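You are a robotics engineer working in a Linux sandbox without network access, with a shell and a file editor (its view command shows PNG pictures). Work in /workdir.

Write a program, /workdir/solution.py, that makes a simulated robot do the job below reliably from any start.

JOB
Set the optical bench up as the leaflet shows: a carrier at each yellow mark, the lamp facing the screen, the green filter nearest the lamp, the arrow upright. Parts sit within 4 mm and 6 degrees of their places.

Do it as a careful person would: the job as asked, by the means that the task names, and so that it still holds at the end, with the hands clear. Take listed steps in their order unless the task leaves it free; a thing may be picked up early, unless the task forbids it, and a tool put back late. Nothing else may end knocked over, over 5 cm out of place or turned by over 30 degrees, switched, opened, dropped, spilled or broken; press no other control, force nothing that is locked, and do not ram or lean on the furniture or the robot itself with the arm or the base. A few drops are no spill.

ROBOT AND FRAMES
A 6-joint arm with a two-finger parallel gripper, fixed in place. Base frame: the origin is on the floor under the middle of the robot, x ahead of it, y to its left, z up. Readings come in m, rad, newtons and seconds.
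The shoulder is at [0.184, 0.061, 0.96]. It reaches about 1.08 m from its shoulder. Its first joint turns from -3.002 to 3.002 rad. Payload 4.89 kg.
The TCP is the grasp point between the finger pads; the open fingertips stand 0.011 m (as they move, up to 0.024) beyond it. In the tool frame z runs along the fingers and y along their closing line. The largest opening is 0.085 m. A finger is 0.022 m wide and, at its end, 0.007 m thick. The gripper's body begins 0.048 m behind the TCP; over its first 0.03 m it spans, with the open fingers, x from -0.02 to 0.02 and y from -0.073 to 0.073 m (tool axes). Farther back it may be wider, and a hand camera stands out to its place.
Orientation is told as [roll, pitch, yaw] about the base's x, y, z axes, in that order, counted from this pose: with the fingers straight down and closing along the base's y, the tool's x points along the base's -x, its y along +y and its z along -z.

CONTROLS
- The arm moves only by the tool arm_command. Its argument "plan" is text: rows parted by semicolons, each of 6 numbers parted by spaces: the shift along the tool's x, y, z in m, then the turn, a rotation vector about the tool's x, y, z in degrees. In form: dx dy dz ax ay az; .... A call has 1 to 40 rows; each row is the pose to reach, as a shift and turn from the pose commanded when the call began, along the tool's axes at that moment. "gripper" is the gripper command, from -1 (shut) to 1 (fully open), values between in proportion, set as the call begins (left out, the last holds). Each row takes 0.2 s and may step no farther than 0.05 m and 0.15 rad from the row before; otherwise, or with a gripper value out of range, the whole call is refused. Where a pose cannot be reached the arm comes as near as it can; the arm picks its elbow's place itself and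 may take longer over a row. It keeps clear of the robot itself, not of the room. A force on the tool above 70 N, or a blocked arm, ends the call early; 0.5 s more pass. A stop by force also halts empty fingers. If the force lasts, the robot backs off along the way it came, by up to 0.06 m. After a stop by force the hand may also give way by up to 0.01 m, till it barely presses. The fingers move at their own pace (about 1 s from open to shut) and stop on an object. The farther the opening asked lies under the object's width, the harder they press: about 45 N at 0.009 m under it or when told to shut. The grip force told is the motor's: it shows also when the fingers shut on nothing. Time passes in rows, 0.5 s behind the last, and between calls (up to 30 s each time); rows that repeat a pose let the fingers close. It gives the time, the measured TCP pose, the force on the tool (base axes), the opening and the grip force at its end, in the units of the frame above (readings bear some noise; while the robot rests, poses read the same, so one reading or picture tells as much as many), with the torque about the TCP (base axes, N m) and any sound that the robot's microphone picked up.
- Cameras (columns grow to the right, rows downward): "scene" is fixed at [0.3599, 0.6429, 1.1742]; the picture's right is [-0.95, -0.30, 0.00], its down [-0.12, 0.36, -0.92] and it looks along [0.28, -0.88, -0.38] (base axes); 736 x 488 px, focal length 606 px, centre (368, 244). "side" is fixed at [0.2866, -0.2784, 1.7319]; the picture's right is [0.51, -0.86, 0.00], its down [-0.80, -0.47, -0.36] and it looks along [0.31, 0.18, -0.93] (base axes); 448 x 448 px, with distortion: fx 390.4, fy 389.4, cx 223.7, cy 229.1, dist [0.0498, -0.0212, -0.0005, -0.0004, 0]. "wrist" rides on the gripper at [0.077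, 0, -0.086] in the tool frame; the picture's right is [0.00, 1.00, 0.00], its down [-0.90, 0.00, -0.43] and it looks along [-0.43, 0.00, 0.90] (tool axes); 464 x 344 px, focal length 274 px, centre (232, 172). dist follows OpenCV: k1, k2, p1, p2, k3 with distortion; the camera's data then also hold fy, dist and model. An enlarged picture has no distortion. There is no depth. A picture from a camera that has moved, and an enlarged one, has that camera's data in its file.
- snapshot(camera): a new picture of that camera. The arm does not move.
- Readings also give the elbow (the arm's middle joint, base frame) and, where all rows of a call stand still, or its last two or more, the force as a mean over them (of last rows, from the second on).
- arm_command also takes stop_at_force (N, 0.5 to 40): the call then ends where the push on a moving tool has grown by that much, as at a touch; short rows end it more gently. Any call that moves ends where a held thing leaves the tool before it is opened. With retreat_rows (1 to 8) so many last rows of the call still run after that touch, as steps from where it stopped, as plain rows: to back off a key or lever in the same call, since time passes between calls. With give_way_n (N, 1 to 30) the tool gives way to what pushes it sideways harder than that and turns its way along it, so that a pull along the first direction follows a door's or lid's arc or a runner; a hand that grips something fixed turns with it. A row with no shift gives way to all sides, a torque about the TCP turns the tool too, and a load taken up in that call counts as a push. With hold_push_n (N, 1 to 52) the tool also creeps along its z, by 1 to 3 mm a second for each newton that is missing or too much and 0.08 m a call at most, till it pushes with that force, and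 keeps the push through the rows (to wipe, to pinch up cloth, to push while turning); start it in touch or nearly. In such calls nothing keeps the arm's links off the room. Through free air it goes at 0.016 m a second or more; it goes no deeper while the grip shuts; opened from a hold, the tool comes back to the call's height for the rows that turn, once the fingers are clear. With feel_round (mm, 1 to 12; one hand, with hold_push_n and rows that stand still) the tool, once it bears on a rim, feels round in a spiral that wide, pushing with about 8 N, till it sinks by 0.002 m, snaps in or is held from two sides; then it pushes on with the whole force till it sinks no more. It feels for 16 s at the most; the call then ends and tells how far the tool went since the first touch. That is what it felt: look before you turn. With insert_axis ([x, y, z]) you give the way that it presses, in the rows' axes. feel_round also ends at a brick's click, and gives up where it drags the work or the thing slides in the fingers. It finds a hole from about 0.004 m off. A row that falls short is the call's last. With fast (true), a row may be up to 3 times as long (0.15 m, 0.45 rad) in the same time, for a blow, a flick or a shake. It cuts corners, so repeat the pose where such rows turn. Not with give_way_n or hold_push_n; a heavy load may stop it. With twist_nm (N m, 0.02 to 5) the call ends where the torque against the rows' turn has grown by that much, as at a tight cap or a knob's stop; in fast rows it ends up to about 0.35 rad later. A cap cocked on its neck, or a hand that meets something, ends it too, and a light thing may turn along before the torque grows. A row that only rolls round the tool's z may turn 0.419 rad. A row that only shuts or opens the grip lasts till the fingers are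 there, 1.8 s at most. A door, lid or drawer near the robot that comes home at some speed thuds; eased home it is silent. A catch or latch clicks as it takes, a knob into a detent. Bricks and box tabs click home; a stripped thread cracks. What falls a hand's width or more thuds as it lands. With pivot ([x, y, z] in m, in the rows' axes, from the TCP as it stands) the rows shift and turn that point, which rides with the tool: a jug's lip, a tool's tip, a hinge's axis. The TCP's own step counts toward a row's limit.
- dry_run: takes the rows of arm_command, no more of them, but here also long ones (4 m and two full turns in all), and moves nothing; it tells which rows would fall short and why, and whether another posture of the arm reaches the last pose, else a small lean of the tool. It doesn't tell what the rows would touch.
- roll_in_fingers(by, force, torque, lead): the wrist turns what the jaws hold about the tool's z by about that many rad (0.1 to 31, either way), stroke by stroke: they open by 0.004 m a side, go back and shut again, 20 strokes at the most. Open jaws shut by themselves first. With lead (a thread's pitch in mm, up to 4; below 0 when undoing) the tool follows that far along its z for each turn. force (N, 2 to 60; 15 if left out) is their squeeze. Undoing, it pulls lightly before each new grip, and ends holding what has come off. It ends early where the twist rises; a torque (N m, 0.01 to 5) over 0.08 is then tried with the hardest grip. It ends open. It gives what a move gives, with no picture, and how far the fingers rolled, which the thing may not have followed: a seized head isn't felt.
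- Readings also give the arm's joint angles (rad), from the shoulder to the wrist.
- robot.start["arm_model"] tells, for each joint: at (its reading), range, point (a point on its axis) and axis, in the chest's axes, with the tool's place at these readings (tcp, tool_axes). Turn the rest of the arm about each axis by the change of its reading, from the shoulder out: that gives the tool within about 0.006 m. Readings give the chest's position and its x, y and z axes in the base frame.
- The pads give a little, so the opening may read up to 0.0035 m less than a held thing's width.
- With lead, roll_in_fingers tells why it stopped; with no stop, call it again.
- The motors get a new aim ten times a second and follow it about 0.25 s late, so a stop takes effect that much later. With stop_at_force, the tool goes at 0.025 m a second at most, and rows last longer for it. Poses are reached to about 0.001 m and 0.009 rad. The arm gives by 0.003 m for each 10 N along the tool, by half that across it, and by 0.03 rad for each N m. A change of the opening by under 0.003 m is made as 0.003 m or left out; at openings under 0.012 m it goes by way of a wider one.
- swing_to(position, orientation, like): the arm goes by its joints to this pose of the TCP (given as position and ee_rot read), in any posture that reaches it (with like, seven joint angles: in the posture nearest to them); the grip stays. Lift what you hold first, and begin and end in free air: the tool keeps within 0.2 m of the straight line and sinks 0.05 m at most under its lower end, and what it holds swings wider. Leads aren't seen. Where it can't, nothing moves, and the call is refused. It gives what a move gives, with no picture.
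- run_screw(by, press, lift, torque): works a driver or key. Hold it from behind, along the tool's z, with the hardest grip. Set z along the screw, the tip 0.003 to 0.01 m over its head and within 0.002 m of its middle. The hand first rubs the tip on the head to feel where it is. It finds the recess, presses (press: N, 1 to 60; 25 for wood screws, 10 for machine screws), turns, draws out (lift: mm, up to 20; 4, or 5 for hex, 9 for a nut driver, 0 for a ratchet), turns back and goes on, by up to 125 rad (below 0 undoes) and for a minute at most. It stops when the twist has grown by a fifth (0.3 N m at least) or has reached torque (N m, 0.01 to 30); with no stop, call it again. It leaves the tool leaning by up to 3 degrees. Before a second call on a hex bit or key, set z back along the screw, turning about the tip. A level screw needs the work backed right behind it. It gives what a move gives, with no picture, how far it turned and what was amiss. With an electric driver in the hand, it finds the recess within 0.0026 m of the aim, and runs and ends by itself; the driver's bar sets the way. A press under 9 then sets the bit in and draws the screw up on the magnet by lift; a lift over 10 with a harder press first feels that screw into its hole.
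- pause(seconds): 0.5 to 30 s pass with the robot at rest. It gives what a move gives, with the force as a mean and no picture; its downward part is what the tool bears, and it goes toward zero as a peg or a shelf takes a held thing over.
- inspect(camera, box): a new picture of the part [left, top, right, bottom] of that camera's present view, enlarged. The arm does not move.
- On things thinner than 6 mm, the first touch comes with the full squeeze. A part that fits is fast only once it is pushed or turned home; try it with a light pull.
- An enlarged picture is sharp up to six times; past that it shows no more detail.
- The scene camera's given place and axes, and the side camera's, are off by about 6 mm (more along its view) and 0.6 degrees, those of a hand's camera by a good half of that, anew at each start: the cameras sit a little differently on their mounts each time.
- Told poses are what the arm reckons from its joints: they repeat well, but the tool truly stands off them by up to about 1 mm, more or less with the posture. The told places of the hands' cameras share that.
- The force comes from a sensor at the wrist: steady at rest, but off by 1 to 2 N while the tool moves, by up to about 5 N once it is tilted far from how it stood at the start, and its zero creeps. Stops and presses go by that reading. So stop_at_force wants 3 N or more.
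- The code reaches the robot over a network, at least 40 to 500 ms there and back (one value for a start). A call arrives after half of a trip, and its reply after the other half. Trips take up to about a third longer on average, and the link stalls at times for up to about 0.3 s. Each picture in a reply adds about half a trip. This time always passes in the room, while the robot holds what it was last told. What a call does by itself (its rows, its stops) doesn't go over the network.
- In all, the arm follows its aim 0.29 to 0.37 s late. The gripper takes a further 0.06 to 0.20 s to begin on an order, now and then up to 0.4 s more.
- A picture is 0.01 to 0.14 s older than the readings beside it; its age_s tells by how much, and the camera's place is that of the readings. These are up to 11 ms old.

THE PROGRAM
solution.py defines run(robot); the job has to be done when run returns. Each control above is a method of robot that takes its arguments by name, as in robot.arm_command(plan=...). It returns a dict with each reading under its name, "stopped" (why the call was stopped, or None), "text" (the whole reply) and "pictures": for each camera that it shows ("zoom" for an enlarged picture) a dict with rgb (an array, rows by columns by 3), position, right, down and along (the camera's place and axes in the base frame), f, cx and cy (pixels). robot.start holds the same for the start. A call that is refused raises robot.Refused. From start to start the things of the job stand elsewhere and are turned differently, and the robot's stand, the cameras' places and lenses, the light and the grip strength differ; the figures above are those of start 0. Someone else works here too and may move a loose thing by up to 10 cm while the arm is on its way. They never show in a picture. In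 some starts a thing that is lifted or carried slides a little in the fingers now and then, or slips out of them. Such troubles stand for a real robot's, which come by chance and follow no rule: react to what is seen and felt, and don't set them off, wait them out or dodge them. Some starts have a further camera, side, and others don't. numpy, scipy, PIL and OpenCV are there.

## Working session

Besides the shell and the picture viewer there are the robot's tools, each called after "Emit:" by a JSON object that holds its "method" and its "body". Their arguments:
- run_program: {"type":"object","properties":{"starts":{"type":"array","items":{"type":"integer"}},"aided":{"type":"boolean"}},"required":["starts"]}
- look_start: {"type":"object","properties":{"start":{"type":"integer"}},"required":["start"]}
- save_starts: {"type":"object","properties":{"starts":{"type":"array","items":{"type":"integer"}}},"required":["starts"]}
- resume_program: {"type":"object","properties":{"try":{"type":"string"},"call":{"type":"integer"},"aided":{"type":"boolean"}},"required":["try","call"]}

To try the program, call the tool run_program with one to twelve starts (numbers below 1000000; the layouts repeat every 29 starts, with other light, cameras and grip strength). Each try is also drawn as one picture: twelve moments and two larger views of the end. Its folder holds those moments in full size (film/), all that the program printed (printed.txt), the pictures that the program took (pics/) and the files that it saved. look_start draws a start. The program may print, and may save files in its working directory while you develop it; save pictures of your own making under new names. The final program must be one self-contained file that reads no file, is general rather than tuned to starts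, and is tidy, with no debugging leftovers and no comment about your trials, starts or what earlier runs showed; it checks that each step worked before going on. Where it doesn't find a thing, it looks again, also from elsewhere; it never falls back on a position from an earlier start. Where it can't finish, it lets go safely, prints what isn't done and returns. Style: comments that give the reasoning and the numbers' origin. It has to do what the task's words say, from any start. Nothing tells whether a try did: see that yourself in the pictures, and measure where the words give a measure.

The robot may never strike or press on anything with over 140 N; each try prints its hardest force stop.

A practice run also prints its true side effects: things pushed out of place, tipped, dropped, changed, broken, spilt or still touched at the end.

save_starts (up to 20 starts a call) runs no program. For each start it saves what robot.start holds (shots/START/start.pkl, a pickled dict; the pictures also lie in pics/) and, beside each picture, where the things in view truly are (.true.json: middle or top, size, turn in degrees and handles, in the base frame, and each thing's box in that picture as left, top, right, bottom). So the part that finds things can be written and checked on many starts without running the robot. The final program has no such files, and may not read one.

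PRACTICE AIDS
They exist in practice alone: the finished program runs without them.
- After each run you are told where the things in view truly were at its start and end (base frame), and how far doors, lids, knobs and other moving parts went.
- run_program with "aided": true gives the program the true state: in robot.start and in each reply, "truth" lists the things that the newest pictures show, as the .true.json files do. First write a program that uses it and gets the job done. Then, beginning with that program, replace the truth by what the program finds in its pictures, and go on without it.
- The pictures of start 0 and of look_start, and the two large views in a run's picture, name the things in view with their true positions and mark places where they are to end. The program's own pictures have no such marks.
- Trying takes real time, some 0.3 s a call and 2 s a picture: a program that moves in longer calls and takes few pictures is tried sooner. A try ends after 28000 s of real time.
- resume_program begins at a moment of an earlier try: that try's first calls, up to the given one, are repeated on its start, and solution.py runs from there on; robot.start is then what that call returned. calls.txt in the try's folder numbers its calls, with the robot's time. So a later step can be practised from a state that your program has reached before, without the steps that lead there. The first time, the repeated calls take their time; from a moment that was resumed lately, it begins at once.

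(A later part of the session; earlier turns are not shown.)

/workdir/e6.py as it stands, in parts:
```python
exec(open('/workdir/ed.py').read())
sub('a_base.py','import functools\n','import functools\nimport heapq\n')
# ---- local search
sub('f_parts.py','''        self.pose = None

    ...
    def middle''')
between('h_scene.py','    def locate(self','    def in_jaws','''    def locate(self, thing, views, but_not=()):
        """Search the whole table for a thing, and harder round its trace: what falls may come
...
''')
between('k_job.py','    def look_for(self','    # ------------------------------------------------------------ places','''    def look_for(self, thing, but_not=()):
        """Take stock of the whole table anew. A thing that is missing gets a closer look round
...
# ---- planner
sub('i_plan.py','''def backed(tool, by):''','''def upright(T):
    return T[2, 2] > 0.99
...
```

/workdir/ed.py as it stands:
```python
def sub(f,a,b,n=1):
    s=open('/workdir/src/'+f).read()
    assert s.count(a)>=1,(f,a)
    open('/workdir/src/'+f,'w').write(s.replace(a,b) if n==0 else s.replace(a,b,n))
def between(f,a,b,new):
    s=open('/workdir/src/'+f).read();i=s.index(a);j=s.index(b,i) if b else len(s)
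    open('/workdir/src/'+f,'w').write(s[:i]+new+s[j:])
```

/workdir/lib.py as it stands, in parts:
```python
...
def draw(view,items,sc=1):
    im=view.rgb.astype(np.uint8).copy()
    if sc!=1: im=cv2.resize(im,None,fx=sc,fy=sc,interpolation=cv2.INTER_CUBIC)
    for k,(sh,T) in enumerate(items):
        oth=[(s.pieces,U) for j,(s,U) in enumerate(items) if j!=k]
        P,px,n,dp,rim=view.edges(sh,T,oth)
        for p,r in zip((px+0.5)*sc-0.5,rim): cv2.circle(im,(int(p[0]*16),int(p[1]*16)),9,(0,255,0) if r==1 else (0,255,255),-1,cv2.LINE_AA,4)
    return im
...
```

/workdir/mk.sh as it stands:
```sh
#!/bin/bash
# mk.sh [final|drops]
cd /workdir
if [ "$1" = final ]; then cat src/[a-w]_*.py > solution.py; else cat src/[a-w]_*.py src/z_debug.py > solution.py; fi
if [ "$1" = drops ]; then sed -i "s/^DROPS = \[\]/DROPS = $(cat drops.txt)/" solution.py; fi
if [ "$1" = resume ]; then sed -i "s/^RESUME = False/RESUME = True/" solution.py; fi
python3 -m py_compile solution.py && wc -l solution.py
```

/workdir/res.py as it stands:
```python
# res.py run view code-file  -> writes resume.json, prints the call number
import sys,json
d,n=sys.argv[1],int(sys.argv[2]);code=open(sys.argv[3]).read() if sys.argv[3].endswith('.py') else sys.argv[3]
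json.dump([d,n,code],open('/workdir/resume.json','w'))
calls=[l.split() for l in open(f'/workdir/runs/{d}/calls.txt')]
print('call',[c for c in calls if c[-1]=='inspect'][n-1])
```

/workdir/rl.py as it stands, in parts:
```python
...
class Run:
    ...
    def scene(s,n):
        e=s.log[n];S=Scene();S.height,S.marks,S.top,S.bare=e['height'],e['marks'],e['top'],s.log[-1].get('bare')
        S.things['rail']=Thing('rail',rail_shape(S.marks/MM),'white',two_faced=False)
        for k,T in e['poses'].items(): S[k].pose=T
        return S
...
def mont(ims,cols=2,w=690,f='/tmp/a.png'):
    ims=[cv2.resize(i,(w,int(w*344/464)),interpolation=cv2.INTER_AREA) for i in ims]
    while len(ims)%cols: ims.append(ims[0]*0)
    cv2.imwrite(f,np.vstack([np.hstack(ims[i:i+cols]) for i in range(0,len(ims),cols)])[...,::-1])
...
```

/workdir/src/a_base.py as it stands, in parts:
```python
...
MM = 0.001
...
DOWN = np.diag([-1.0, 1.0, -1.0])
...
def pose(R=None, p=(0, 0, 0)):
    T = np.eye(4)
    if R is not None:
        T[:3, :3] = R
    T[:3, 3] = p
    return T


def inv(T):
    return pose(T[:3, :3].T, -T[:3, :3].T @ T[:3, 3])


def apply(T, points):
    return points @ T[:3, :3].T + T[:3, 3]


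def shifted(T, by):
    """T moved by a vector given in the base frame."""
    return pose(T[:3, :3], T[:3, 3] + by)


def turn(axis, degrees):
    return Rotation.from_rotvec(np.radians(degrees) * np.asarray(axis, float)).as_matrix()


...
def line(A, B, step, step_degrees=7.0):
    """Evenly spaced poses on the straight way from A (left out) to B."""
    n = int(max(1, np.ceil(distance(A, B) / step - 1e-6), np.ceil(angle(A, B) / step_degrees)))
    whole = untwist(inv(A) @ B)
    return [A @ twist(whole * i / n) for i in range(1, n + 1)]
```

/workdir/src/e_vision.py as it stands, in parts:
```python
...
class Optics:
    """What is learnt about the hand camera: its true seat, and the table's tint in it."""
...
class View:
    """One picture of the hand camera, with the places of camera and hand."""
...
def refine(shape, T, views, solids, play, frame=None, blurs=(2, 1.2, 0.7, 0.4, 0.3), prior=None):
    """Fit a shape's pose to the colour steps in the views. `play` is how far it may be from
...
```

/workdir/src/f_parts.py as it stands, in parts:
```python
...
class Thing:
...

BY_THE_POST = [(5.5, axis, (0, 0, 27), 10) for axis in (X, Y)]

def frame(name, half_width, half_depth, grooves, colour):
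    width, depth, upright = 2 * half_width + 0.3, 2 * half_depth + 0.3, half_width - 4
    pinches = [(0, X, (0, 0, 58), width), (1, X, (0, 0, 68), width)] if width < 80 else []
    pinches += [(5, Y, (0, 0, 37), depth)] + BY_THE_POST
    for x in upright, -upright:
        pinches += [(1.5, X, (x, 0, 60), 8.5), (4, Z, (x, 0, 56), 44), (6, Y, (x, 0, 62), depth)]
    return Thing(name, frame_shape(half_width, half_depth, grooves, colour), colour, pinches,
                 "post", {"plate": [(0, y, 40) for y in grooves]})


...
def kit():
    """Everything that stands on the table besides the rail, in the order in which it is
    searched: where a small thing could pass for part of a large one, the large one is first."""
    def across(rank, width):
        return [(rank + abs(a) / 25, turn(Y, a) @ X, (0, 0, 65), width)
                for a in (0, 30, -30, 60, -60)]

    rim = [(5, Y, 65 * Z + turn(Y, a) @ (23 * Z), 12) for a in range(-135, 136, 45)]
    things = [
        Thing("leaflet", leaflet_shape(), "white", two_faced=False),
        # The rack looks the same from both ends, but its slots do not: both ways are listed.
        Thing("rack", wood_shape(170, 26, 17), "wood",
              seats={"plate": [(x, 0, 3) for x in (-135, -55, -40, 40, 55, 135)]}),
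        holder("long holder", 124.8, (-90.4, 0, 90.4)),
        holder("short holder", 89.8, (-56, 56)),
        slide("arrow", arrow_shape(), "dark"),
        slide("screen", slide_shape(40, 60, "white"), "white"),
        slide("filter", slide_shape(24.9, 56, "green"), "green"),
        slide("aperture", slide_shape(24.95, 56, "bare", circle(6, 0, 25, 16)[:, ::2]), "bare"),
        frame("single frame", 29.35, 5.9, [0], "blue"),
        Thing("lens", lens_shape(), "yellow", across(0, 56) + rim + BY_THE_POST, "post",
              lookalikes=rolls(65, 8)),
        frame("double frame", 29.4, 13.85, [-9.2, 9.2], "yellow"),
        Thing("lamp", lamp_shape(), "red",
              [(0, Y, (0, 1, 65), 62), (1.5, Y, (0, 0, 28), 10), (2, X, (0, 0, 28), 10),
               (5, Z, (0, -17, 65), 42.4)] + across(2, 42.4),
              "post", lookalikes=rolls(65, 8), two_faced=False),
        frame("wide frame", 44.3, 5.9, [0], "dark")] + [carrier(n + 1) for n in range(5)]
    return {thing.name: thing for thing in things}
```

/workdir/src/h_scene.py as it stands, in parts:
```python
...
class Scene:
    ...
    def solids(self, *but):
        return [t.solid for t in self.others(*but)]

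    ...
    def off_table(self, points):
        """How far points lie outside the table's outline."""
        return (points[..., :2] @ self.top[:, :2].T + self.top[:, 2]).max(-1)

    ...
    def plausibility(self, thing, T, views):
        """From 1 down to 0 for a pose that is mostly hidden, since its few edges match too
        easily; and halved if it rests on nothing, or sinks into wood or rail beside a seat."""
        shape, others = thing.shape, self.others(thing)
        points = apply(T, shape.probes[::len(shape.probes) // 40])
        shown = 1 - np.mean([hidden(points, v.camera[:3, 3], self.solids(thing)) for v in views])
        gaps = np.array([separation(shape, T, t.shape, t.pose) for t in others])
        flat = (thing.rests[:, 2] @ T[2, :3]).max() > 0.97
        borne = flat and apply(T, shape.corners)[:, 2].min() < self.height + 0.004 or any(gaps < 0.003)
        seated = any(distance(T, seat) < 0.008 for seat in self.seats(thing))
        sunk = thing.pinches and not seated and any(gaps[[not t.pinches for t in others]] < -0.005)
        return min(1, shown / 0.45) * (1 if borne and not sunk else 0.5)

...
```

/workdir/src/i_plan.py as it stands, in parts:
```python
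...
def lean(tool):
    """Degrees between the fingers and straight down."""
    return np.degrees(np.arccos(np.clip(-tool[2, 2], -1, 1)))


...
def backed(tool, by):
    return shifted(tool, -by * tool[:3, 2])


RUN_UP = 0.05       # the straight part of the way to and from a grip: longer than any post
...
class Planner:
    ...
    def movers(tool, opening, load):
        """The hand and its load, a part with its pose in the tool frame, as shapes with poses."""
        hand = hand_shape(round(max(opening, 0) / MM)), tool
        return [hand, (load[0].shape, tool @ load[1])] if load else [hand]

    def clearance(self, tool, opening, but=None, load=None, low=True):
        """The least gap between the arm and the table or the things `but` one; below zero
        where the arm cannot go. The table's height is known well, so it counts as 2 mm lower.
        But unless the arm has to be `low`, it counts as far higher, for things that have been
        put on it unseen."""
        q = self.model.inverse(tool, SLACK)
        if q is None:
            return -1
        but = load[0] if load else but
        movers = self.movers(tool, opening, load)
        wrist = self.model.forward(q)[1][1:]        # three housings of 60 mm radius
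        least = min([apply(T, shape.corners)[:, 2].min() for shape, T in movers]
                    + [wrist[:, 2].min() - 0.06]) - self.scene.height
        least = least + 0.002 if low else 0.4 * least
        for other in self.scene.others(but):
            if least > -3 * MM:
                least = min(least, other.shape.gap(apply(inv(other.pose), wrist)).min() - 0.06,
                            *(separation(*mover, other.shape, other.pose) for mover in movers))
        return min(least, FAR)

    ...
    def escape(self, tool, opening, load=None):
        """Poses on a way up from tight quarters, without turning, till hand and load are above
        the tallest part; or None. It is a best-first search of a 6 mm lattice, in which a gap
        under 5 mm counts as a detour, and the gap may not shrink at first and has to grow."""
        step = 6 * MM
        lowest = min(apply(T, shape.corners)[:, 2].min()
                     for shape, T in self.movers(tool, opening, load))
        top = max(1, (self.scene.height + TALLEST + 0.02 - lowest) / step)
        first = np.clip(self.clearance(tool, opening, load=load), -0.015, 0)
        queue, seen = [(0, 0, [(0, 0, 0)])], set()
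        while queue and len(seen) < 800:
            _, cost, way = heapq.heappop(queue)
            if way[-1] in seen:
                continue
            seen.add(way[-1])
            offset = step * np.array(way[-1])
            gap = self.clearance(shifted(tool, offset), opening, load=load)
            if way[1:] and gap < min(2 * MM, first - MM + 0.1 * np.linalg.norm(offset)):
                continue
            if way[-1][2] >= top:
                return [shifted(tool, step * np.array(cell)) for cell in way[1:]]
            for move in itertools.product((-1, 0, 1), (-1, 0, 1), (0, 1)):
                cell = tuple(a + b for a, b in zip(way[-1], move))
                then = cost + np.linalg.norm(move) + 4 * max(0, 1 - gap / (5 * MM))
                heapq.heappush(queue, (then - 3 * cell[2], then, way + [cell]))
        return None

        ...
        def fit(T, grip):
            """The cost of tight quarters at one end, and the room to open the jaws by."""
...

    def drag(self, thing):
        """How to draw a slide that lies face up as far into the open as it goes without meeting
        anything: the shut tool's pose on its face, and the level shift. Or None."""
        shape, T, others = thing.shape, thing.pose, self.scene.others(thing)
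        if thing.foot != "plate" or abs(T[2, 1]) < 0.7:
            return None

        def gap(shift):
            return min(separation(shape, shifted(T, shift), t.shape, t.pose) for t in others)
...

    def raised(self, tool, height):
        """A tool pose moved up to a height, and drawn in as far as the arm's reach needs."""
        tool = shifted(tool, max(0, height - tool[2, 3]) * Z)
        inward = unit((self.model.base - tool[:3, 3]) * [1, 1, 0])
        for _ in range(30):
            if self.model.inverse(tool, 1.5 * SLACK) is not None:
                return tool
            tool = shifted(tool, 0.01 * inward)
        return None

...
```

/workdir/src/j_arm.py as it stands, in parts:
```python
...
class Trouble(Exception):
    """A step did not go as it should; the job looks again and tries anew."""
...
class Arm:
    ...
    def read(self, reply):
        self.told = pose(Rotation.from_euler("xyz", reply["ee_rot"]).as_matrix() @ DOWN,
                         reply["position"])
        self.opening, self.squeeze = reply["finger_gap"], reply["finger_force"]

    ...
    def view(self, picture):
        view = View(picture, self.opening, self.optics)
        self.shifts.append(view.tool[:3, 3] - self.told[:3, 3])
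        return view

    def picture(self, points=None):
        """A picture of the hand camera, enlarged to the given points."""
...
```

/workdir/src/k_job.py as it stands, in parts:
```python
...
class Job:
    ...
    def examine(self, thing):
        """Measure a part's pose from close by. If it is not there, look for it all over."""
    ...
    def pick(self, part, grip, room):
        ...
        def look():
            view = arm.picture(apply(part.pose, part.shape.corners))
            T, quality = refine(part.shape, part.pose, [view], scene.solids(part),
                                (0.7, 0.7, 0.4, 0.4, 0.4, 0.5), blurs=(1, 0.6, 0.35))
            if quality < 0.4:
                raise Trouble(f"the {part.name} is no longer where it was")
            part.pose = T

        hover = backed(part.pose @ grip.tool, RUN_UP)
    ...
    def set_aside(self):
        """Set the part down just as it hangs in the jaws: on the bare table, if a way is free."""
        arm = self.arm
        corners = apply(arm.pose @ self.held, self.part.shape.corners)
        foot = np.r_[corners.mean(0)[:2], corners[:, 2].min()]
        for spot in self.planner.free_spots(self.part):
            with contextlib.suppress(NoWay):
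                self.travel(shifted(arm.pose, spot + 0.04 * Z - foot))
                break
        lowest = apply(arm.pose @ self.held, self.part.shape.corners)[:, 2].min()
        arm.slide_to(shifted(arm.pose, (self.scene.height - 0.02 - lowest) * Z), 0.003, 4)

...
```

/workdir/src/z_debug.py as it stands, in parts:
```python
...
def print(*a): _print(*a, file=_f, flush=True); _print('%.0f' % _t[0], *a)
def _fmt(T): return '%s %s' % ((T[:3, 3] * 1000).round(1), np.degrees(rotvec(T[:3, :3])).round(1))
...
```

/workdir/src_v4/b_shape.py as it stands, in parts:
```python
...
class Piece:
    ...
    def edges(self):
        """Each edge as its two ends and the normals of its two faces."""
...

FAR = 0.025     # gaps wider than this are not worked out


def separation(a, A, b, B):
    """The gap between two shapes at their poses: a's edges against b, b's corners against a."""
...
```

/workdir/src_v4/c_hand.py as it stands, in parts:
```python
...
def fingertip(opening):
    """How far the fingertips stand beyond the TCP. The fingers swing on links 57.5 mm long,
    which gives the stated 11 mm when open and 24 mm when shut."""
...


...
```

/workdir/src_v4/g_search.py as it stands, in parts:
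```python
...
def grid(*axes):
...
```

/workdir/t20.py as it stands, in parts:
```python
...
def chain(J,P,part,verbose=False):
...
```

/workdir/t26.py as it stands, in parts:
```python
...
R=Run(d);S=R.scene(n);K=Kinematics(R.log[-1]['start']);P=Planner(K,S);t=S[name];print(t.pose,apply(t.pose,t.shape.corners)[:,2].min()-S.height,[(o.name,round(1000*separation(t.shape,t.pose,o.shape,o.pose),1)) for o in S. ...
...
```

```bash
cd /workdir && export OMP_NUM_THREADS=1 OPENBLAS_NUM_THREADS=1; cat > e7.py <<'EOF'
exec(open('/workdir/ed.py').read())
sub('f_parts.py','''BY_THE_POST = [(5.5, axis, (0, 0, 27), 10) for axis in (X, Y)]''','''BY_THE_POST = [(rank, axis, (0, 0, z), 10) for rank, z in ((5.5, 27), (6, 20), (7, 10))
               for axis in (X, Y)]''')
sub('f_parts.py','''        pinches += [(1.5, X, (x, 0, 60), 8.5), (4, Z, (x, 0, 56), 44), (6, Y, (x, 0, 62), depth)]
''','''        pinches += [(1.5, X, (x, 0, 60), 8.5), (4, Z, (x, 0, 56), 44), (6, Y, (x, 0, 62), depth),
                    (7, Y, (x, 0, 40), depth)]
    pinches += [(6, Z, (x, 0, 37), 6) for x in (20, -20) if width > 80]
''')
sub('f_parts.py','''(5, Z, (0, -17, 65), 42.4)] + across(2, 42.4),''','''(5, Z, (0, -17, 65), 42.4)] + across(2, 42.4) + BY_THE_POST[2:],''')
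sub('i_plan.py','''        least = min([apply(T, shape.corners)[:, 2].min() for shape, T in movers]
                    + [wrist[:, 2].min() - 0.06]) - self.scene.height
        least = least + 0.002 if low else 0.4 * least
''','''        least = min(wrist[:, 2].min() - 0.06, *(bottom(*m) for m in movers)) - self.scene.height
        if but is not None:     # a part that seems to sink into the table shows it to be lower
            least += np.clip(self.scene.height - bottom(but.shape, but.pose), 0, 0.003)
        least = least + 0.002 if low else 0.4 * least
''')
sub('i_plan.py','''        lowest = min(apply(T, shape.corners)[:, 2].min()
                     for shape, T in self.movers(tool, opening, load))
''','''        lowest = min(bottom(*mover) for mover in self.movers(tool, opening, load))
''')
sub('b_shape.py','''

FAR = 0.025''','''
def bottom(shape, T):
    """The height of a shape's lowest corner."""
    return (shape.corners @ T[2, :3]).min() + T[2, 3]


FAR = 0.025''')
sub('h_scene.py','apply(T, shape.corners)[:, 2].min() < self.height + 0.004','bottom(shape, T) < self.height + 0.004')
sub('k_job.py','lowest = apply(arm.pose @ self.held, self.part.shape.corners)[:, 2].min()','lowest = bottom(self.part.shape, arm.pose @ self.held)')
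between('i_plan.py','    def drag(self','    def raised(self','''    def drags(self, thing):
        """Level shifts that take a thing into the open without meeting anything, one for each
        direction and the best first: with room round its middle, a short way and an easy reach."""
        others = self.scene.others(thing)

        def gap(shift):
            T = shifted(thing.pose, shift)
            return min(separation(thing.shape, T, t.shape, t.pose) for t in others)

        def merit(shift):
            middle = thing.middle + shift
            room = min(0.07, *(t.shape.gap(apply(inv(t.pose), middle[None]))[0] for t in others))
            reach = np.linalg.norm((middle - self.model.base)[:2])
            return room - 0.1 * np.linalg.norm(shift) - 0.3 * max(0, reach - 0.75)

        least, found = min(gap(0 * X), 0) - 1.5 * MM, []
        for degrees in np.arange(0, 360, 7.5):
            shifts = np.arange(0.005, 0.25, 0.005)[:, None] * (turn(Z, degrees) @ X)
            free = list(itertools.takewhile(lambda shift: gap(shift) > least
                                            and self.scene.off_table(thing.middle + shift) < -0.05,
                                            shifts))
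            found += [max(free[2:], key=merit)] if free[2:] else []
        return sorted(found, key=merit, reverse=True)

    def drag(self, thing):
        """How to draw a slide that lies face up into the open: the shut tool's pose on its
        face, as near its middle and as upright as may be, and the shift. Or None."""
        shape, T = thing.shape, thing.pose
        if thing.foot != "plate" or abs(T[2, 1]) < 0.7:
            return None
        face = shape.middle + np.sign(T[2, 1]) * shape.high[1] * Y
        points = grid([0, -0.016, 0.016], [0], [0, -0.018, 0.018]).reshape(-1, 3)
        hands = [turn(Z, a) @ turn(X, tilt) @ turn(Z, yaw - a) @ DOWN for tilt in (0, 15, 30)
                 for a in range(0, 360, 45 if tilt else 360) for yaw in range(0, 360, 45)]

        def clear(poses):
            return all(self.clearance(at, 0, but=thing) > 2 * MM for at in poses)

        tools = [pose(R, apply(T, face + point) - fingertip(0) * R[:, 2])
                 for point in sorted(points, key=np.linalg.norm) for R in hands]
        tools = [tool for tool in tools if clear(backed(tool, by) for by in (0, 0.025, RUN_UP))]
        for shift, tool in itertools.product(self.drags(thing)[:12], tools[:60]):
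            end = shifted(tool, shift)
            if clear([end, backed(end, RUN_UP)] + line(tool, end, 0.012)):
                return tool, shift
        return None

''')
sub('k_job.py','''            view = arm.picture(apply(part.pose, part.shape.corners))
            T, quality = refine(part.shape, part.pose, [view], scene.solids(part),
                                (0.7, 0.7, 0.4, 0.4, 0.4, 0.5), blurs=(1, 0.6, 0.35))
            if quality < 0.4:
                raise Trouble(f"the {part.name} is no longer where it was")
            part.pose = T
''','''            view, solids = arm.picture(apply(part.pose, part.shape.corners)), scene.solids(part)
            if len(view.edges(part.shape, part.pose, solids)[0]) < 25:
                return      # something else is in the camera's way
            T, quality = refine(part.shape, part.pose, [view], solids,
                                (0.7, 0.7, 0.4, 0.4, 0.4, 0.5), blurs=(1, 0.6, 0.35))
            if quality < 0.4:
                raise Trouble(f"the {part.name} is no longer where it was")
            part.pose = T
''')
EOF
python3 e7.py; cat >> t26.py <<'EOF'
J=Job.__new__(Job);J.scene=S
t0=time.time();dr=P.drag(t);print('drag',dr and (lean(dr[0]),dr[1]),time.time()-t0)
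exec(open('t20.py').read().split("rng=np.random")[0].split("def first_scene")[1].split("return R.scene(n)")[1]);print(chain(J,P,t))
EOF
python3 t26.py 016_start360 220 filter & python3 t26.py 016_start366 216 "wide frame" > /tmp/o2; wait; cat /tmp/o2
```

```text
[[ 0.9616  0.0008 -0.2743  0.9574]
 [-0.2743  0.014  -0.9615  0.0026]
 [ 0.0031  0.9999  0.0137  0.7405]
 [ 0.      0.      0.      1.    ]] -0.0011845179742261402 [('leaflet', np.float64(5.7))]
[((50, 'leaflet'), 98), ((50, 'rack'), 8), ((50, 'reach'), 250), ((50, 'table'), 460), ((50, 'wrist-lens'), 1), ((50, 'wrist-wide frame'), 21), ((56, 'double frame'), 3), ((56, 'lamp'), 11), ((56, 'leaflet'), 1), ((56, 'reach'), 349), ((56, 'table'), 82), ((56, 'wrist-double frame'), 4), ((56, 'wrist-lamp'), 54), ((56, 'wrist-short holder'), 1), ((56, 'wrist-single frame'), 1)]
[]
[[0.63   0.27   0.7402]
 [0.73   0.35   0.7402]]
drag (np.float64(0.0), array([-0.0193,  0.0052,  0.    ])) 6.284075736999512
(True, ['7.3/r5.4/w56/l1,0/via/21s', '7.7/r2.4/w50/l60,30/+0/2s'])
[[-0.6106 -0.3876 -0.6906  0.7027]
 [ 0.6167  0.3142 -0.7217 -0.1852]
 [ 0.4967 -0.8666  0.0472  0.7663]
 [ 0.      0.      0.      1.    ]] 0.00031856452269196645 [('carrier 5', np.float64(0.4)), ('rail', np.float64(-0.1))]
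[((6, 'aperture'), 18), ((6, 'carrier 5'), 46), ((6, 'comfort'), 1), ((6, 'ok'), 4), ((6, 'rack'), 4), ((6, 'rail'), 50), ((6, 'table'), 3), ((8, 'carrier 5'), 124), ((8, 'rack'), 4), ((8, 'rail'), 47), ((8, 'screen'), 3), ((8, 'table'), 102), ((10, 'arrow'), 19), ((10, 'carrier 5'), 9), ((10, 'comfort'), 15), ((10, 'leaflet'), 3), ((10, 'lens'), 49), ((10, 'ok'), 130), ((10, 'rack'), 13), ((10, 'rail'), 20), ((10, 'screen'), 8), ((10, 'table'), 2), ((12, 'carrier 5'), 4), ((12, 'lens'), 61), ((12, 'rail'), 55), ((44, 'carrier 5'), 176), ((44, 'filter'), 7), ((44, 'rack'), 5), ((44, 'rail'), 51), ((44, 'reach'), 10), ((44, 'table'), 31)]
[(8.4, 10, 44), (8.4, 10, 44), (8.4, 10, 39), (8.4, 10, 39), (8.4, 10, 35), (8.4, 10, 35), (8.4, 10, 32), (8.4, 10, 32), (6.6, 10, 30), (7.2, 10, 30), (7.8, 10, 30), (8.4, 10, 30), (6.6, 10, 30), (7.2, 10, 30), (7.8, 10, 30), (8.4, 10, 30), (6.6, 10, 30), (7.2, 10, 30), (7.8, 10, 30), (8.4, 10, 30), (6.6, 10, 30), (7.2, 10, 30), (7.8, 10, 30), (8.4, 10, 30), (6.6, 10, 31), (7.2, 10, 31), (7.8, 10, 31), (6.6, 10, 31), (7.2, 10, 31), (7.8, 10, 31), (7.2, 10, 34), (7.8, 10, 34), (7.2, 10, 34), (7.8, 10, 34), (7.8, 10, 39), (7.8, 10, 39), (7.8, 10, 43), (9.4, 10, 50), (9.4, 10, 50), (7.0, 10, 44), (7.6, 10, 44), (8.2, 10, 44), (8.8, 10, 44), (9.4, 10, 44), (7.0, 10, 44), (7.6, 10, 44), (8.2, 10, 44), (8.8, 10, 44), (9.4, 10, 44), (7.0, 10, 39), (7.6, 10, 39), (8.2, 10, 39), (8.8, 10, 39), (9.4, 10, 39), (7.0, 10, 39), (7.6, 10, 39), (8.2, 10, 39), (8.8, 10, 39), (9.4, 10, 39), (7.0, 10, 35), (7.6, 10, 35), (8.2, 10, 35), (8.8, 10, 35), (9.4, 10, 35), (7.0, 10, 35), (7.6, 10, 35), (8.2, 10, 35), (8.8, 10, 35), (9.4, 10, 35), (7.0, 10, 32), (7.6, 10, 32), (8.2, 10, 32), (8.8, 10, 32), (9.4, 10, 32), (7.0, 10, 32), (7.6, 10, 32), (8.2, 10, 32),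 (8.8, 10, 32), (9.4, 10, 32), (7.0, 10, 30), (7.6, 10, 30), (8.2, 10, 30), (8.8, 10, 30), (9.4, 10, 30), (7.0, 10, 30), (7.6, 10, 30), (8.2, 10, 30), (8.8, 10, 30), (9.4, 10, 30), (7.0, 10, 30), (7.6, 10, 30), (8.2, 10, 30), (8.8, 10, 30), (9.4, 10, 30), (7.0, 10, 30), (7.6, 10, 30), (8.2, 10, 30), (8.8, 10, 30), (9.4, 10, 30), (7.0, 10, 31), (7.6, 10, 31), (8.2, 10, 31), (8.8, 10, 31), (9.4, 10, 31), (7.0, 10, 31), (7.6, 10, 31), (8.2, 10, 31), (8.8, 10, 31), (9.4, 10, 31), (7.0, 10, 34), (7.6, 10, 34), (8.2, 10, 34), (8.8, 10, 34), (9.4, 10, 34), (7.0, 10, 34), (7.6, 10, 34), (8.2, 10, 34), (8.8, 10, 34), (9.4, 10, 34), (7.0, 10, 39), (7.6, 10, 39), (8.2, 10, 39), (8.8, 10, 39), (9.4, 10, 39), (7.0, 10, 39), (7.6, 10, 39), (8.2, 10, 39), (8.8, 10, 39), (9.4, 10, 39), (7.6, 10, 43), (7.8, 6, 30), (8.4, 6, 8), (8.4, 6, 8), (7.8, 6, 37)]
[[ 0.53    0.41    0.7405]
 [ 0.53   -0.43    0.7405]]
drag None 7.62939453125e-06
(True, ['10.6/r7.8/w6/l30,0/via/45s', '8.7/r3.9/w8/l45,45/+0/18s'])
```

```bash
cd /workdir && ./mk.sh resume && cat > x2.py <<'EOF'
f=S['filter'];j.examine(f);print(_fmt(f.pose));j.drag(f);print(_fmt(f.pose));print(j.fit(f))
EOF
python3 res.py 016_start360 220 x2.py
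```

```text
2285 solution.py
call ['506', '993.2', 's', 'inspect']
```

Emit:
{"method": "resume_program", "body": {"try": "016_start360", "call": 506}}

```text
start 360: the program ran to its end; ended at 1157 s after 75 calls; force stops 0; side effects: none; picture: runs/017_start360/film.png
truly, at the start (base frame, m): bench rail middle [0.757, -0.137, 0.757], turned -90.0 degrees; rail carrier middle [0.637, -0.115, 0.762], turned -91.0 degrees; rail carrier middle [0.625, -0.184, 0.762], turned -156.0 degrees; rail carrier middle [0.633, -0.267, 0.762], turned 37.0 degrees; rail carrier middle [0.615, -0.339, 0.762], turned -145.0 degrees; rail carrier middle [0.813, -0.53, 0.762], turned -124.0 degrees; single frame middle [0.855, 0.152, 0.784], turned -90.0 degrees; bench lamp middle [0.96, 0.15, 0.756], turned -1.0 degrees; mounted lens middle [0.855, -0.03, 0.791], turned -90.0 degrees; wide frame middle [0.655, 0.108, 0.784], turned -104.0 degrees; double frame middle [0.756, 0.252, 0.754], turned -71.0 degrees; arrow target middle [0.88, -0.156, 0.771], turned -91.0 degrees; picture screen middle [0.878, -0.251, 0.773], turned -91.0 degrees; aperture plate middle [0.877, -0.346, 0.771], turned -91.0 degrees; colour filter middle [0.878, -0.426, 0.771], turned -91.0 degrees; post holder middle [0.641, 0.054, 0.752], turned -104.0 degrees
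truly, at the end (base frame, m): bench rail middle [0.757, -0.137, 0.757], turned -90.0 degrees; rail carrier middle [0.761, 0.062, 0.784], turned -90.0 degrees; rail carrier middle [0.762, -0.017, 0.784], turned 90.0 degrees; rail carrier middle [0.761, -0.098, 0.784], turned -91.0 degrees; rail carrier middle [0.761, -0.168, 0.784], turned 90.0 degrees; rail carrier middle [0.759, -0.318, 0.784], turned -90.0 degrees; single frame middle [0.761, -0.098, 0.823], turned 179.0 degrees; bench lamp middle [0.761, 0.06, 0.828], turned 0.0 degrees; mounted lens middle [0.761, -0.168, 0.83], turned 180.0 degrees; wide frame middle [0.76, -0.318, 0.823], turned -180.0 degrees; double frame middle [0.762, -0.017, 0.823], turned 180.0 degrees; arrow target middle [0.88, -0.156, 0.771], turned -91.0 degrees; picture screen middle [0.88, -0.251, 0.773], turned -91.0 degrees; aperture plate middle [0.879, -0.346, 0.771], turned -91.0 degrees; colour filter middle [0.763, -0.008, 0.852], turned 180.0 degrees; post holder middle [0.855, 0.06, 0.752], turned -90.0 degrees
1002 [957.3   2.6 740.7] [ 88.6 -12.5 -12.5]
1023 [938.7  10.4 740.8] [ 88.6 -12.5 -12.5]
1157 1
END 32 pics 38 cpu 191 MB
```

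```bash
cd /workdir && echo "[(['filter','arrow','aperture','screen'],2),(['lamp','lens','double frame','single frame','wide frame'],2),(['carrier 1','carrier 2','carrier 3','carrier 4','carrier 5'],1)]" > drops.txt && ./mk.sh drops
```

```text
2285 solution.py
```

Emit:
{"method": "run_program", "body": {"starts": [368,369,372,374,376]}}

```text
start 368: the program ran to its end; ended at 4060 s after 1970 calls; force stops 0; side effects: none; picture: runs/018_start368/film.png
truly, at the start (base frame, m): bench rail middle [0.746, -0.198, 0.757], turned -91.0 degrees; rail carrier middle [0.614, -0.126, 0.762], turned -37.0 degrees; rail carrier middle [0.641, -0.37, 0.762], turned -119.0 degrees; rail carrier middle [0.55, -0.392, 0.762], turned 4.0 degrees; rail carrier middle [0.652, -0.436, 0.762], turned -12.0 degrees; rail carrier middle [0.682, -0.571, 0.762], turned -55.0 degrees; single frame middle [0.855, 0.052, 0.784], turned -90.0 degrees; bench lamp middle [0.91, -0.135, 0.765], turned -137.0 degrees; mounted lens middle [0.855, -0.13, 0.791], turned -90.0 degrees; wide frame middle [0.628, 0.087, 0.784], turned -92.0 degrees; double frame middle [0.592, -0.276, 0.754], turned 72.0 degrees; arrow target middle [0.857, -0.286, 0.771], turned -82.0 degrees; picture screen middle [0.871, -0.38, 0.773], turned -82.0 degrees; aperture plate middle [0.885, -0.474, 0.771], turned -82.0 degrees; colour filter middle [0.898, -0.553, 0.771], turned -82.0 degrees; post holder middle [0.626, 0.031, 0.752], turned -92.0 degrees
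truly, at the end (base frame, m): bench rail middle [0.746, -0.198, 0.757], turned -91.0 degrees; rail carrier middle [0.752, 0.002, 0.784], turned -91.0 degrees; rail carrier middle [0.752, -0.078, 0.784], turned -90.0 degrees; rail carrier middle [0.751, -0.158, 0.784], turned -90.0 degrees; rail carrier middle [0.75, -0.228, 0.784], turned -91.0 degrees; rail carrier middle [0.748, -0.378, 0.784], turned -91.0 degrees; single frame middle [0.751, -0.158, 0.823], turned -177.0 degrees; bench lamp middle [0.752, 0.0, 0.828], turned -1.0 degrees; mounted lens middle [0.75, -0.227, 0.83], turned 179.0 degrees; wide frame middle [0.748, -0.377, 0.823], turned 179.0 degrees; double frame middle [0.752, -0.078, 0.823], turned 180.0 degrees; arrow target middle [0.752, -0.087, 0.852], turned 180.0 degrees; picture screen middle [0.749, -0.377, 0.854], turned 179.0 degrees; aperture plate middle [0.751, -0.158, 0.852], turned -177.0 degrees; colour filter middle [0.967, -0.783, 0.741], turned -94.0 degrees
304 carrier 4: the arm was stopped on its way
620 lamp: the arm was stopped on its way
885 single frame: the arm was stopped on its way
1006 lens: the lens did not come up
1260 filter: the arm was stopped on its way
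1666 filter: the filter is not to be found
2084 filter: the filter is not to be found
2503 filter: the filter is not to be found
2636 aperture: the arm was stopped on its way
2780 aperture: the jaws did not close squarely on the aperture
2850 aperture: the jaws did not close squarely on the aperture
3541 filter: the filter is not to be found
3952 filter: the filter is not to be found
4059 1879, in examine
    self.look_for(thing, mistaken)
    ~~~~~~~~~~~~~^^^^^^^^^^^^^^^^^
  File "solution.py", line 1868, in look_for
    views, self.doubts = self.overview(), False
                         ~~~~~~~~~~~~~^^
  File "solution.py", line 1820, in overview
    views.append(self.arm.picture())
                 ~~~~~~~~~~~~~~~~^^
  File "solution.py", line 1716, in picture
    return self.view(self.robot.inspect(camera="wrist", box=box)["pictures"]["zoom"])
           ~~~~~~~~~^^^^^^^^^^^^^^^^^^^^^^^^^^^^^^^^^^^^^^^^^^^^^^^^^^^^^^^^^^^^^^^^^
  File "solution.py", line 2188, in g
    if after: after(self, r, *a, **k)
              ~~~~~^^^^^^^^^^^^^^^^^^
  File "solution.py", line 2202, in _view
    if _n[0] > (900 if DROPS else 520): raise SystemError('too many pictures')
                                        ^^^^^^^^^^^^^^^^^^^^^^^^^^^^^^^^^^^^^^
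SystemError: too many pictures

END 901 pics 967 cpu 727 MB

start 369: the program ran to its end; ended at 2292 s after 1058 calls; force stops 0; side effects: none; picture: runs/018_start369/film.png
truly, at the start (base frame, m): bench rail middle [0.721, -0.06, 0.757], turned -90.0 degrees; rail carrier middle [0.629, -0.058, 0.762], turned -171.0 degrees; rail carrier middle [0.572, -0.188, 0.762], turned 101.0 degrees; rail carrier middle [0.577, -0.122, 0.762], turned 96.0 degrees; rail carrier middle [0.754, -0.362, 0.762], turned -58.0 degrees; rail carrier middle [0.6, -0.351, 0.762], turned -84.0 degrees; single frame middle [0.893, 0.293, 0.784], turned -105.0 degrees; bench lamp middle [0.865, 0.205, 0.789], turned -105.0 degrees; mounted lens middle [0.844, 0.118, 0.791], turned -105.0 degrees; wide frame middle [0.59, 0.205, 0.784], turned -90.0 degrees; double frame middle [0.718, 0.354, 0.754], turned -104.0 degrees; arrow target middle [0.896, 0.025, 0.771], turned -91.0 degrees; picture screen middle [0.894, -0.07, 0.773], turned -91.0 degrees; aperture plate middle [0.892, -0.165, 0.771], turned -91.0 degrees; colour filter middle [0.892, -0.245, 0.771], turned -91.0 degrees; post holder middle [0.591, 0.149, 0.752], turned -90.0 degrees
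truly, at the end (base frame, m): bench rail middle [0.721, -0.06, 0.757], turned -90.0 degrees; rail carrier middle [0.726, 0.14, 0.784], turned -90.0 degrees; rail carrier middle [0.725, -0.019, 0.784], turned 90.0 degrees; rail carrier middle [0.726, 0.061, 0.784], turned 90.0 degrees; rail carrier middle [0.724, -0.24, 0.784], turned -90.0 degrees; rail carrier middle [0.725, -0.089, 0.784], turned -90.0 degrees; single frame middle [0.726, -0.019, 0.823], turned 0.0 degrees; bench lamp middle [0.726, 0.138, 0.828], turned 0.0 degrees; mounted lens middle [0.725, -0.09, 0.83], turned 180.0 degrees; wide frame middle [0.724, -0.239, 0.823], turned 180.0 degrees; double frame middle [0.726, 0.061, 0.823], turned 180.0 degrees; arrow target middle [0.726, 0.052, 0.852], turned 180.0 degrees; picture screen middle [0.723, -0.239, 0.854], turned 180.0 degrees; aperture plate middle [0.726, -0.019, 0.852], turned 0.0 degrees; colour filter middle [0.726, 0.07, 0.852], turned 179.0 degrees; plate holder middle [0.893, -0.11, 0.748], turned -91.0 degrees
313 carrier 4: the arm was stopped on its way
694 single frame: the arm was stopped on its way
973 wide frame: the arm was stopped on its way
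1239 arrow: the arm was stopped on its way
1516 aperture: the arm was stopped on its way
2034 filter: the jaws did not close squarely on the filter
2088 filter: the jaws did not close squarely on the filter
END 456 pics 511 cpu 607 MB

start 372: the program ran to its end; ended at 1953 s after 923 calls; force stops 0; side effects: none; picture: runs/018_start372/film.png
truly, at the start (base frame, m): bench rail middle [0.645, -0.062, 0.757], turned 91.0 degrees; rail carrier middle [0.527, -0.01, 0.762], turned 141.0 degrees; rail carrier middle [0.514, -0.136, 0.762], turned 53.0 degrees; rail carrier middle [0.504, -0.221, 0.762], turned -96.0 degrees; rail carrier middle [0.502, -0.342, 0.762], turned 105.0 degrees; rail carrier middle [0.588, -0.407, 0.762], turned 140.0 degrees; single frame middle [0.779, 0.182, 0.784], turned -90.0 degrees; bench lamp middle [0.853, 0.109, 0.756], turned -123.0 degrees; mounted lens middle [0.78, 0.0, 0.791], turned -90.0 degrees; wide frame middle [0.532, 0.251, 0.784], turned -94.0 degrees; double frame middle [0.656, 0.283, 0.754], turned -22.0 degrees; arrow target middle [0.802, -0.09, 0.771], turned -102.0 degrees; picture screen middle [0.783, -0.183, 0.773], turned -102.0 degrees; aperture plate middle [0.764, -0.276, 0.771], turned -102.0 degrees; colour filter middle [0.749, -0.355, 0.771], turned -102.0 degrees; post holder middle [0.528, 0.195, 0.752], turned -94.0 degrees
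truly, at the end (base frame, m): bench rail middle [0.645, -0.062, 0.757], turned 91.0 degrees; rail carrier middle [0.638, 0.118, 0.784], turned 91.0 degrees; rail carrier middle [0.641, -0.032, 0.784], turned -89.0 degrees; rail carrier middle [0.642, -0.101, 0.784], turned -89.0 degrees; rail carrier middle [0.643, -0.182, 0.784], turned 91.0 degrees; rail carrier middle [0.645, -0.262, 0.784], turned 91.0 degrees; single frame middle [0.642, -0.101, 0.823], turned -178.0 degrees; bench lamp middle [0.644, -0.26, 0.828], turned -179.0 degrees; mounted lens middle [0.641, -0.033, 0.83], turned 1.0 degrees; wide frame middle [0.638, 0.118, 0.823], turned -179.0 degrees; double frame middle [0.643, -0.182, 0.823], turned 1.0 degrees; arrow target middle [0.643, -0.174, 0.852], turned -179.0 degrees; picture screen middle [0.638, 0.118, 0.854], turned -179.0 degrees; aperture plate middle [0.642, -0.101, 0.852], turned -178.0 degrees; colour filter middle [0.643, -0.191, 0.852], turned -179.0 degrees; post holder middle [0.528, 0.195, 0.752], turned -94.0 degrees
358 carrier 5: the arm was stopped on its way
763 single frame: the arm was stopped on its way
1032 lens: the arm was stopped on its way
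1360 arrow: the arm was stopped on its way
1491 aperture: the arm was stopped on its way
END 400 pics 413 cpu 591 MB

start 374: the program ran to its end; ended at 4753 s after 1807 calls; force stops 0; side effects: none; picture: runs/018_start374/film.png
truly, at the start (base frame, m): bench rail middle [0.782, -0.282, 0.757], turned 91.0 degrees; rail carrier middle [0.657, -0.185, 0.762], turned -156.0 degrees; rail carrier middle [0.632, -0.307, 0.762], turned 20.0 degrees; rail carrier middle [0.675, -0.37, 0.762], turned -87.0 degrees; rail carrier middle [0.614, -0.427, 0.762], turned -90.0 degrees; rail carrier middle [0.656, -0.494, 0.762], turned -148.0 degrees; single frame middle [0.886, 0.159, 0.784], turned -90.0 degrees; bench lamp middle [0.951, 0.071, 0.765], turned -174.0 degrees; mounted lens middle [0.886, -0.023, 0.791], turned -90.0 degrees; wide frame middle [0.62, 0.115, 0.784], turned -92.0 degrees; double frame middle [0.75, 0.138, 0.754], turned 82.0 degrees; arrow target middle [0.9, -0.282, 0.771], turned -93.0 degrees; picture screen middle [0.895, -0.377, 0.773], turned -93.0 degrees; aperture plate middle [0.891, -0.471, 0.771], turned -93.0 degrees; colour filter middle [0.888, -0.551, 0.771], turned -93.0 degrees; post holder middle [0.618, 0.059, 0.752], turned -92.0 degrees
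truly, at the end (base frame, m): bench rail middle [0.782, -0.282, 0.757], turned 91.0 degrees; rail carrier middle [0.774, -0.103, 0.784], turned 91.0 degrees; rail carrier middle [0.777, -0.253, 0.784], turned -89.0 degrees; rail carrier middle [0.779, -0.322, 0.784], turned -89.0 degrees; rail carrier middle [0.78, -0.4, 0.784], turned -89.0 degrees; rail carrier middle [0.782, -0.483, 0.784], turned 91.0 degrees; single frame middle [0.779, -0.322, 0.823], turned -179.0 degrees; bench lamp middle [0.69, 0.273, 0.756], turned -9.0 degrees; mounted lens middle [0.838, -0.028, 0.764], turned -133.0 degrees; wide frame middle [0.774, -0.103, 0.823], turned -179.0 degrees; double frame middle [0.78, -0.399, 0.823], turned 1.0 degrees; arrow target middle [0.78, -0.39, 0.852], turned -179.0 degrees; picture screen middle [0.773, -0.102, 0.854], turned 1.0 degrees; aperture plate middle [0.857, -0.384, 0.753], turned -94.0 degrees; colour filter middle [0.78, -0.409, 0.852], turned -179.0 degrees; post holder middle [0.886, 0.067, 0.752], turned -90.0 degrees
211 carrier 2: the arm was stopped on its way
307 carrier 2: no grip on the carrier 2 is free
344 carrier 2: no grip on the carrier 2 is free
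1331 double frame: the arm was stopped on its way
1606 lens: the arm was stopped on its way
1712 lens: no grip on the lens is free
1762 lens: no grip on the lens is free
1812 lens: no grip on the lens is free
2040 arrow: the arm was stopped on its way
2347 aperture: the arm was stopped on its way
3150 aperture: the aperture is not to be found
3264 aperture: no grip on the aperture is free
3316 aperture: no grip on the aperture is free
3369 aperture: no grip on the aperture is free
3501 carrier 2: no grip on the carrier 2 is free
3539 carrier 2: no grip on the carrier 2 is free
3577 carrier 2: no grip on the carrier 2 is free
4420 lens: no grip on the lens is free
4470 lens: no grip on the lens is free
4520 lens: no grip on the lens is free
4602 aperture: no grip on the aperture is free
4655 aperture: no grip on the aperture is free
4707 aperture: no grip on the aperture is free
4753 Not done: the carrier 2 is not at its place.
4753 Not done: the lamp is not at its place.
4753 Not done: the lens is not at its place.
4753 Not done: the aperture is not at its place.
END 780 pics 2165 cpu 670 MB

start 376: the program ran to its end; ended at 103 s after 43 calls; force stops 0; side effects: ob stop is still touched; picture: runs/018_start376/film.png
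truly, at the start (base frame, m): bench rail middle [0.63, -0.206, 0.757], turned -88.0 degrees; rail carrier middle [0.484, -0.089, 0.762], turned 61.0 degrees; rail carrier middle [0.513, -0.219, 0.762], turned 6.0 degrees; rail carrier middle [0.497, -0.282, 0.762], turned 94.0 degrees; rail carrier middle [0.524, -0.459, 0.762], turned -17.0 degrees; rail carrier middle [0.516, -0.566, 0.762], turned -161.0 degrees; single frame middle [0.751, 0.125, 0.784], turned -95.0 degrees; bench lamp middle [0.814, 0.014, 0.756], turned 74.0 degrees; mounted lens middle [0.736, -0.056, 0.791], turned -95.0 degrees; wide frame middle [0.512, 0.13, 0.784], turned -84.0 degrees; double frame middle [0.609, 0.21, 0.754], turned -56.0 degrees; arrow target middle [0.768, -0.151, 0.771], turned -79.0 degrees; picture screen middle [0.786, -0.244, 0.773], turned -79.0 degrees; aperture plate middle [0.803, -0.338, 0.771], turned -79.0 degrees; colour filter middle [0.82, -0.416, 0.771], turned -79.0 degrees; post holder middle [0.517, 0.074, 0.752], turned -84.0 degrees
truly, at the end (base frame, m): bench rail middle [0.63, -0.206, 0.757], turned -88.0 degrees; rail carrier middle [0.484, -0.089, 0.762], turned 61.0 degrees; rail carrier middle [0.513, -0.219, 0.762], turned 6.0 degrees; rail carrier middle [0.497, -0.282, 0.762], turned 94.0 degrees; rail carrier middle [0.524, -0.459, 0.762], turned -17.0 degrees; rail carrier middle [0.516, -0.566, 0.762], turned -161.0 degrees; single frame middle [0.752, 0.128, 0.784], turned -95.0 degrees; bench lamp middle [0.814, 0.014, 0.756], turned 74.0 degrees; mounted lens middle [0.736, -0.057, 0.791], turned -95.0 degrees; wide frame middle [0.512, 0.13, 0.784], turned -84.0 degrees; double frame middle [0.609, 0.21, 0.754], turned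 -56.0 degrees; arrow target middle [0.768, -0.151, 0.771], turned -79.0 degrees; picture screen middle [0.786, -0.244, 0.773], turned -79.0 degrees; aperture plate middle [0.803, -0.338, 0.771], turned -79.0 degrees; colour filter middle [0.82, -0.416, 0.771], turned -79.0 degrees; post holder middle [0.743, 0.033, 0.752], turned -95.0 degrees
103 Stopped: the arm was stopped on its way.
103 Not done: the carrier 1 is not at its place.
103 Not done: the carrier 2 is not at its place.
103 Not done: the carrier 3 is not at its place.
103 Not done: the carrier 4 is not at its place.
103 Not done: the carrier 5 is not at its place.
103 Not done: the lamp is not at its place.
103 Not done: the double frame is not at its place.
103 Not done: the single frame is not at its place.
103 Not done: the lens is not at its place.
103 Not done: the wide frame is not at its place.
103 Not done: the filter is not at its place.
103 Not done: the arrow is not at its place.
103 Not done: the aperture is not at its place.
103 Not done: the screen is not at its place.
END 22 pics 24 cpu 441 MB
```

```bash
cd /workdir; cut -c1-260 runs/018_start376/log.txt; tail -8 runs/018_start376/calls.txt; export OMP_NUM_THREADS=1; cat > t24.py <<'EOF'
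exec(open('rl.py').read().split("if __name__")[0])
R=Run('018_start376')
ims=[]
for n in (5,9,11,15,17,18,19,20,21):
    e=R.log[n];p=dict(e['pic']);p['rgb']=cv2.imdecode(p['rgb'],1);o=Optics();v=View(p,e['opening'],o);S=R.scene(21)
    ims.append(draw(v,[(t.shape,t.pose) for t in S.others()]));print(n,v.tool[:3,3],lean(v.tool))
print([(t.name,t.pose) for t in S.others()],S.height)
mont(ims,3,464)
EOF
python3 t24.py
```

```text
  43.6|   7    fit rail v14 q 0.34 d [ 1.7 -0.6 -5.8] [-0.1  0.   0.2]
  43.6|   8    fit rail v14 q 0.37 d [-0.4  0.   0.1] [-0.   0.   0.2]
  43.6|  13   find leaflet v14 0.30 ([0.957, -0.1408, 0.8722], 0)
  43.6|  16   find leaflet v14 0.33 ([0.9574, -0.1409, 0.8722], 0)
  43.6|  20   find leaflet v14 0.33 ([0.9574, -0.1409, 0.8722], 0)
  43.6|  24   find leaflet v14 0.33 ([0.9575, -0.1409, 0.8722], 0)
Stopped: the arm was stopped on its way.
Not done: the carrier 1 is not at its place.
Not done: the carrier 2 is not at its place.
Not done: the carrier 3 is not at its place.
Not done: the carrier 4 is not at its place.
Not done: the carrier 5 is not at its place.
Not done: the lamp is not at its place.
Not done: the double frame is not at its place.
Not done: the single frame is not at its place.
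Not done: the lens is not at its place.
Not done: the wide frame is not at its place.
Not done: the filter is not at its place.
Not done: the arrow is not at its place.
Not done: the aperture is not at its place.
Not done: the screen is not at its place.
 102.8|  25 END
36 86.0 s inspect
37 89.5 s arm_command
38 89.7 s inspect
39 93.8 s arm_command
40 94.0 s inspect
41 99.1 s arm_command
42 99.3 s inspect
43 102.8 s arm_command
5 [ 0.4302 -0.2896  1.15  ] 7.7854779441562725
9 [ 0.6971 -0.414   1.1496] 3.0713276629644852
11 [ 0.8101 -0.119   1.15  ] 2.9590868213643367
15 [0.6906 0.0256 0.9263] 29.984660921298868
17 [ 0.6891 -0.1692  0.8425] 61.738488142862096
18 [ 0.7383 -0.0206  0.9036] 35.16788081926718
19 [0.6795 0.1301 0.8591] 57.19043647420673
20 [ 0.5409 -0.0147  0.9286] 28.907673785306
21 [0.5555 0.0805 0.9053] 34.31148638644169
[('leaflet', array([[-0.0463,  0.9989,  0.0004,  0.8865],
       [-0.9989, -0.0463,  0.0007, -0.1377],
       [ 0.0007, -0.0003,  1.    ,  0.7418],
       [ 0.    ,  0.    ,  0.    ,  1.    ]])), ('rail', array([[ 0.0403,  0.9992,  0.0006,  0.6333],
       [-0.9992,  0.0403,  0.0018, -0.2091],
       [ 0.0018, -0.0007,  1.    ,  0.7403],
       [ 0.    ,  0.    ,  0.    ,  1.    ]]))] 0.7402991944350615
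```

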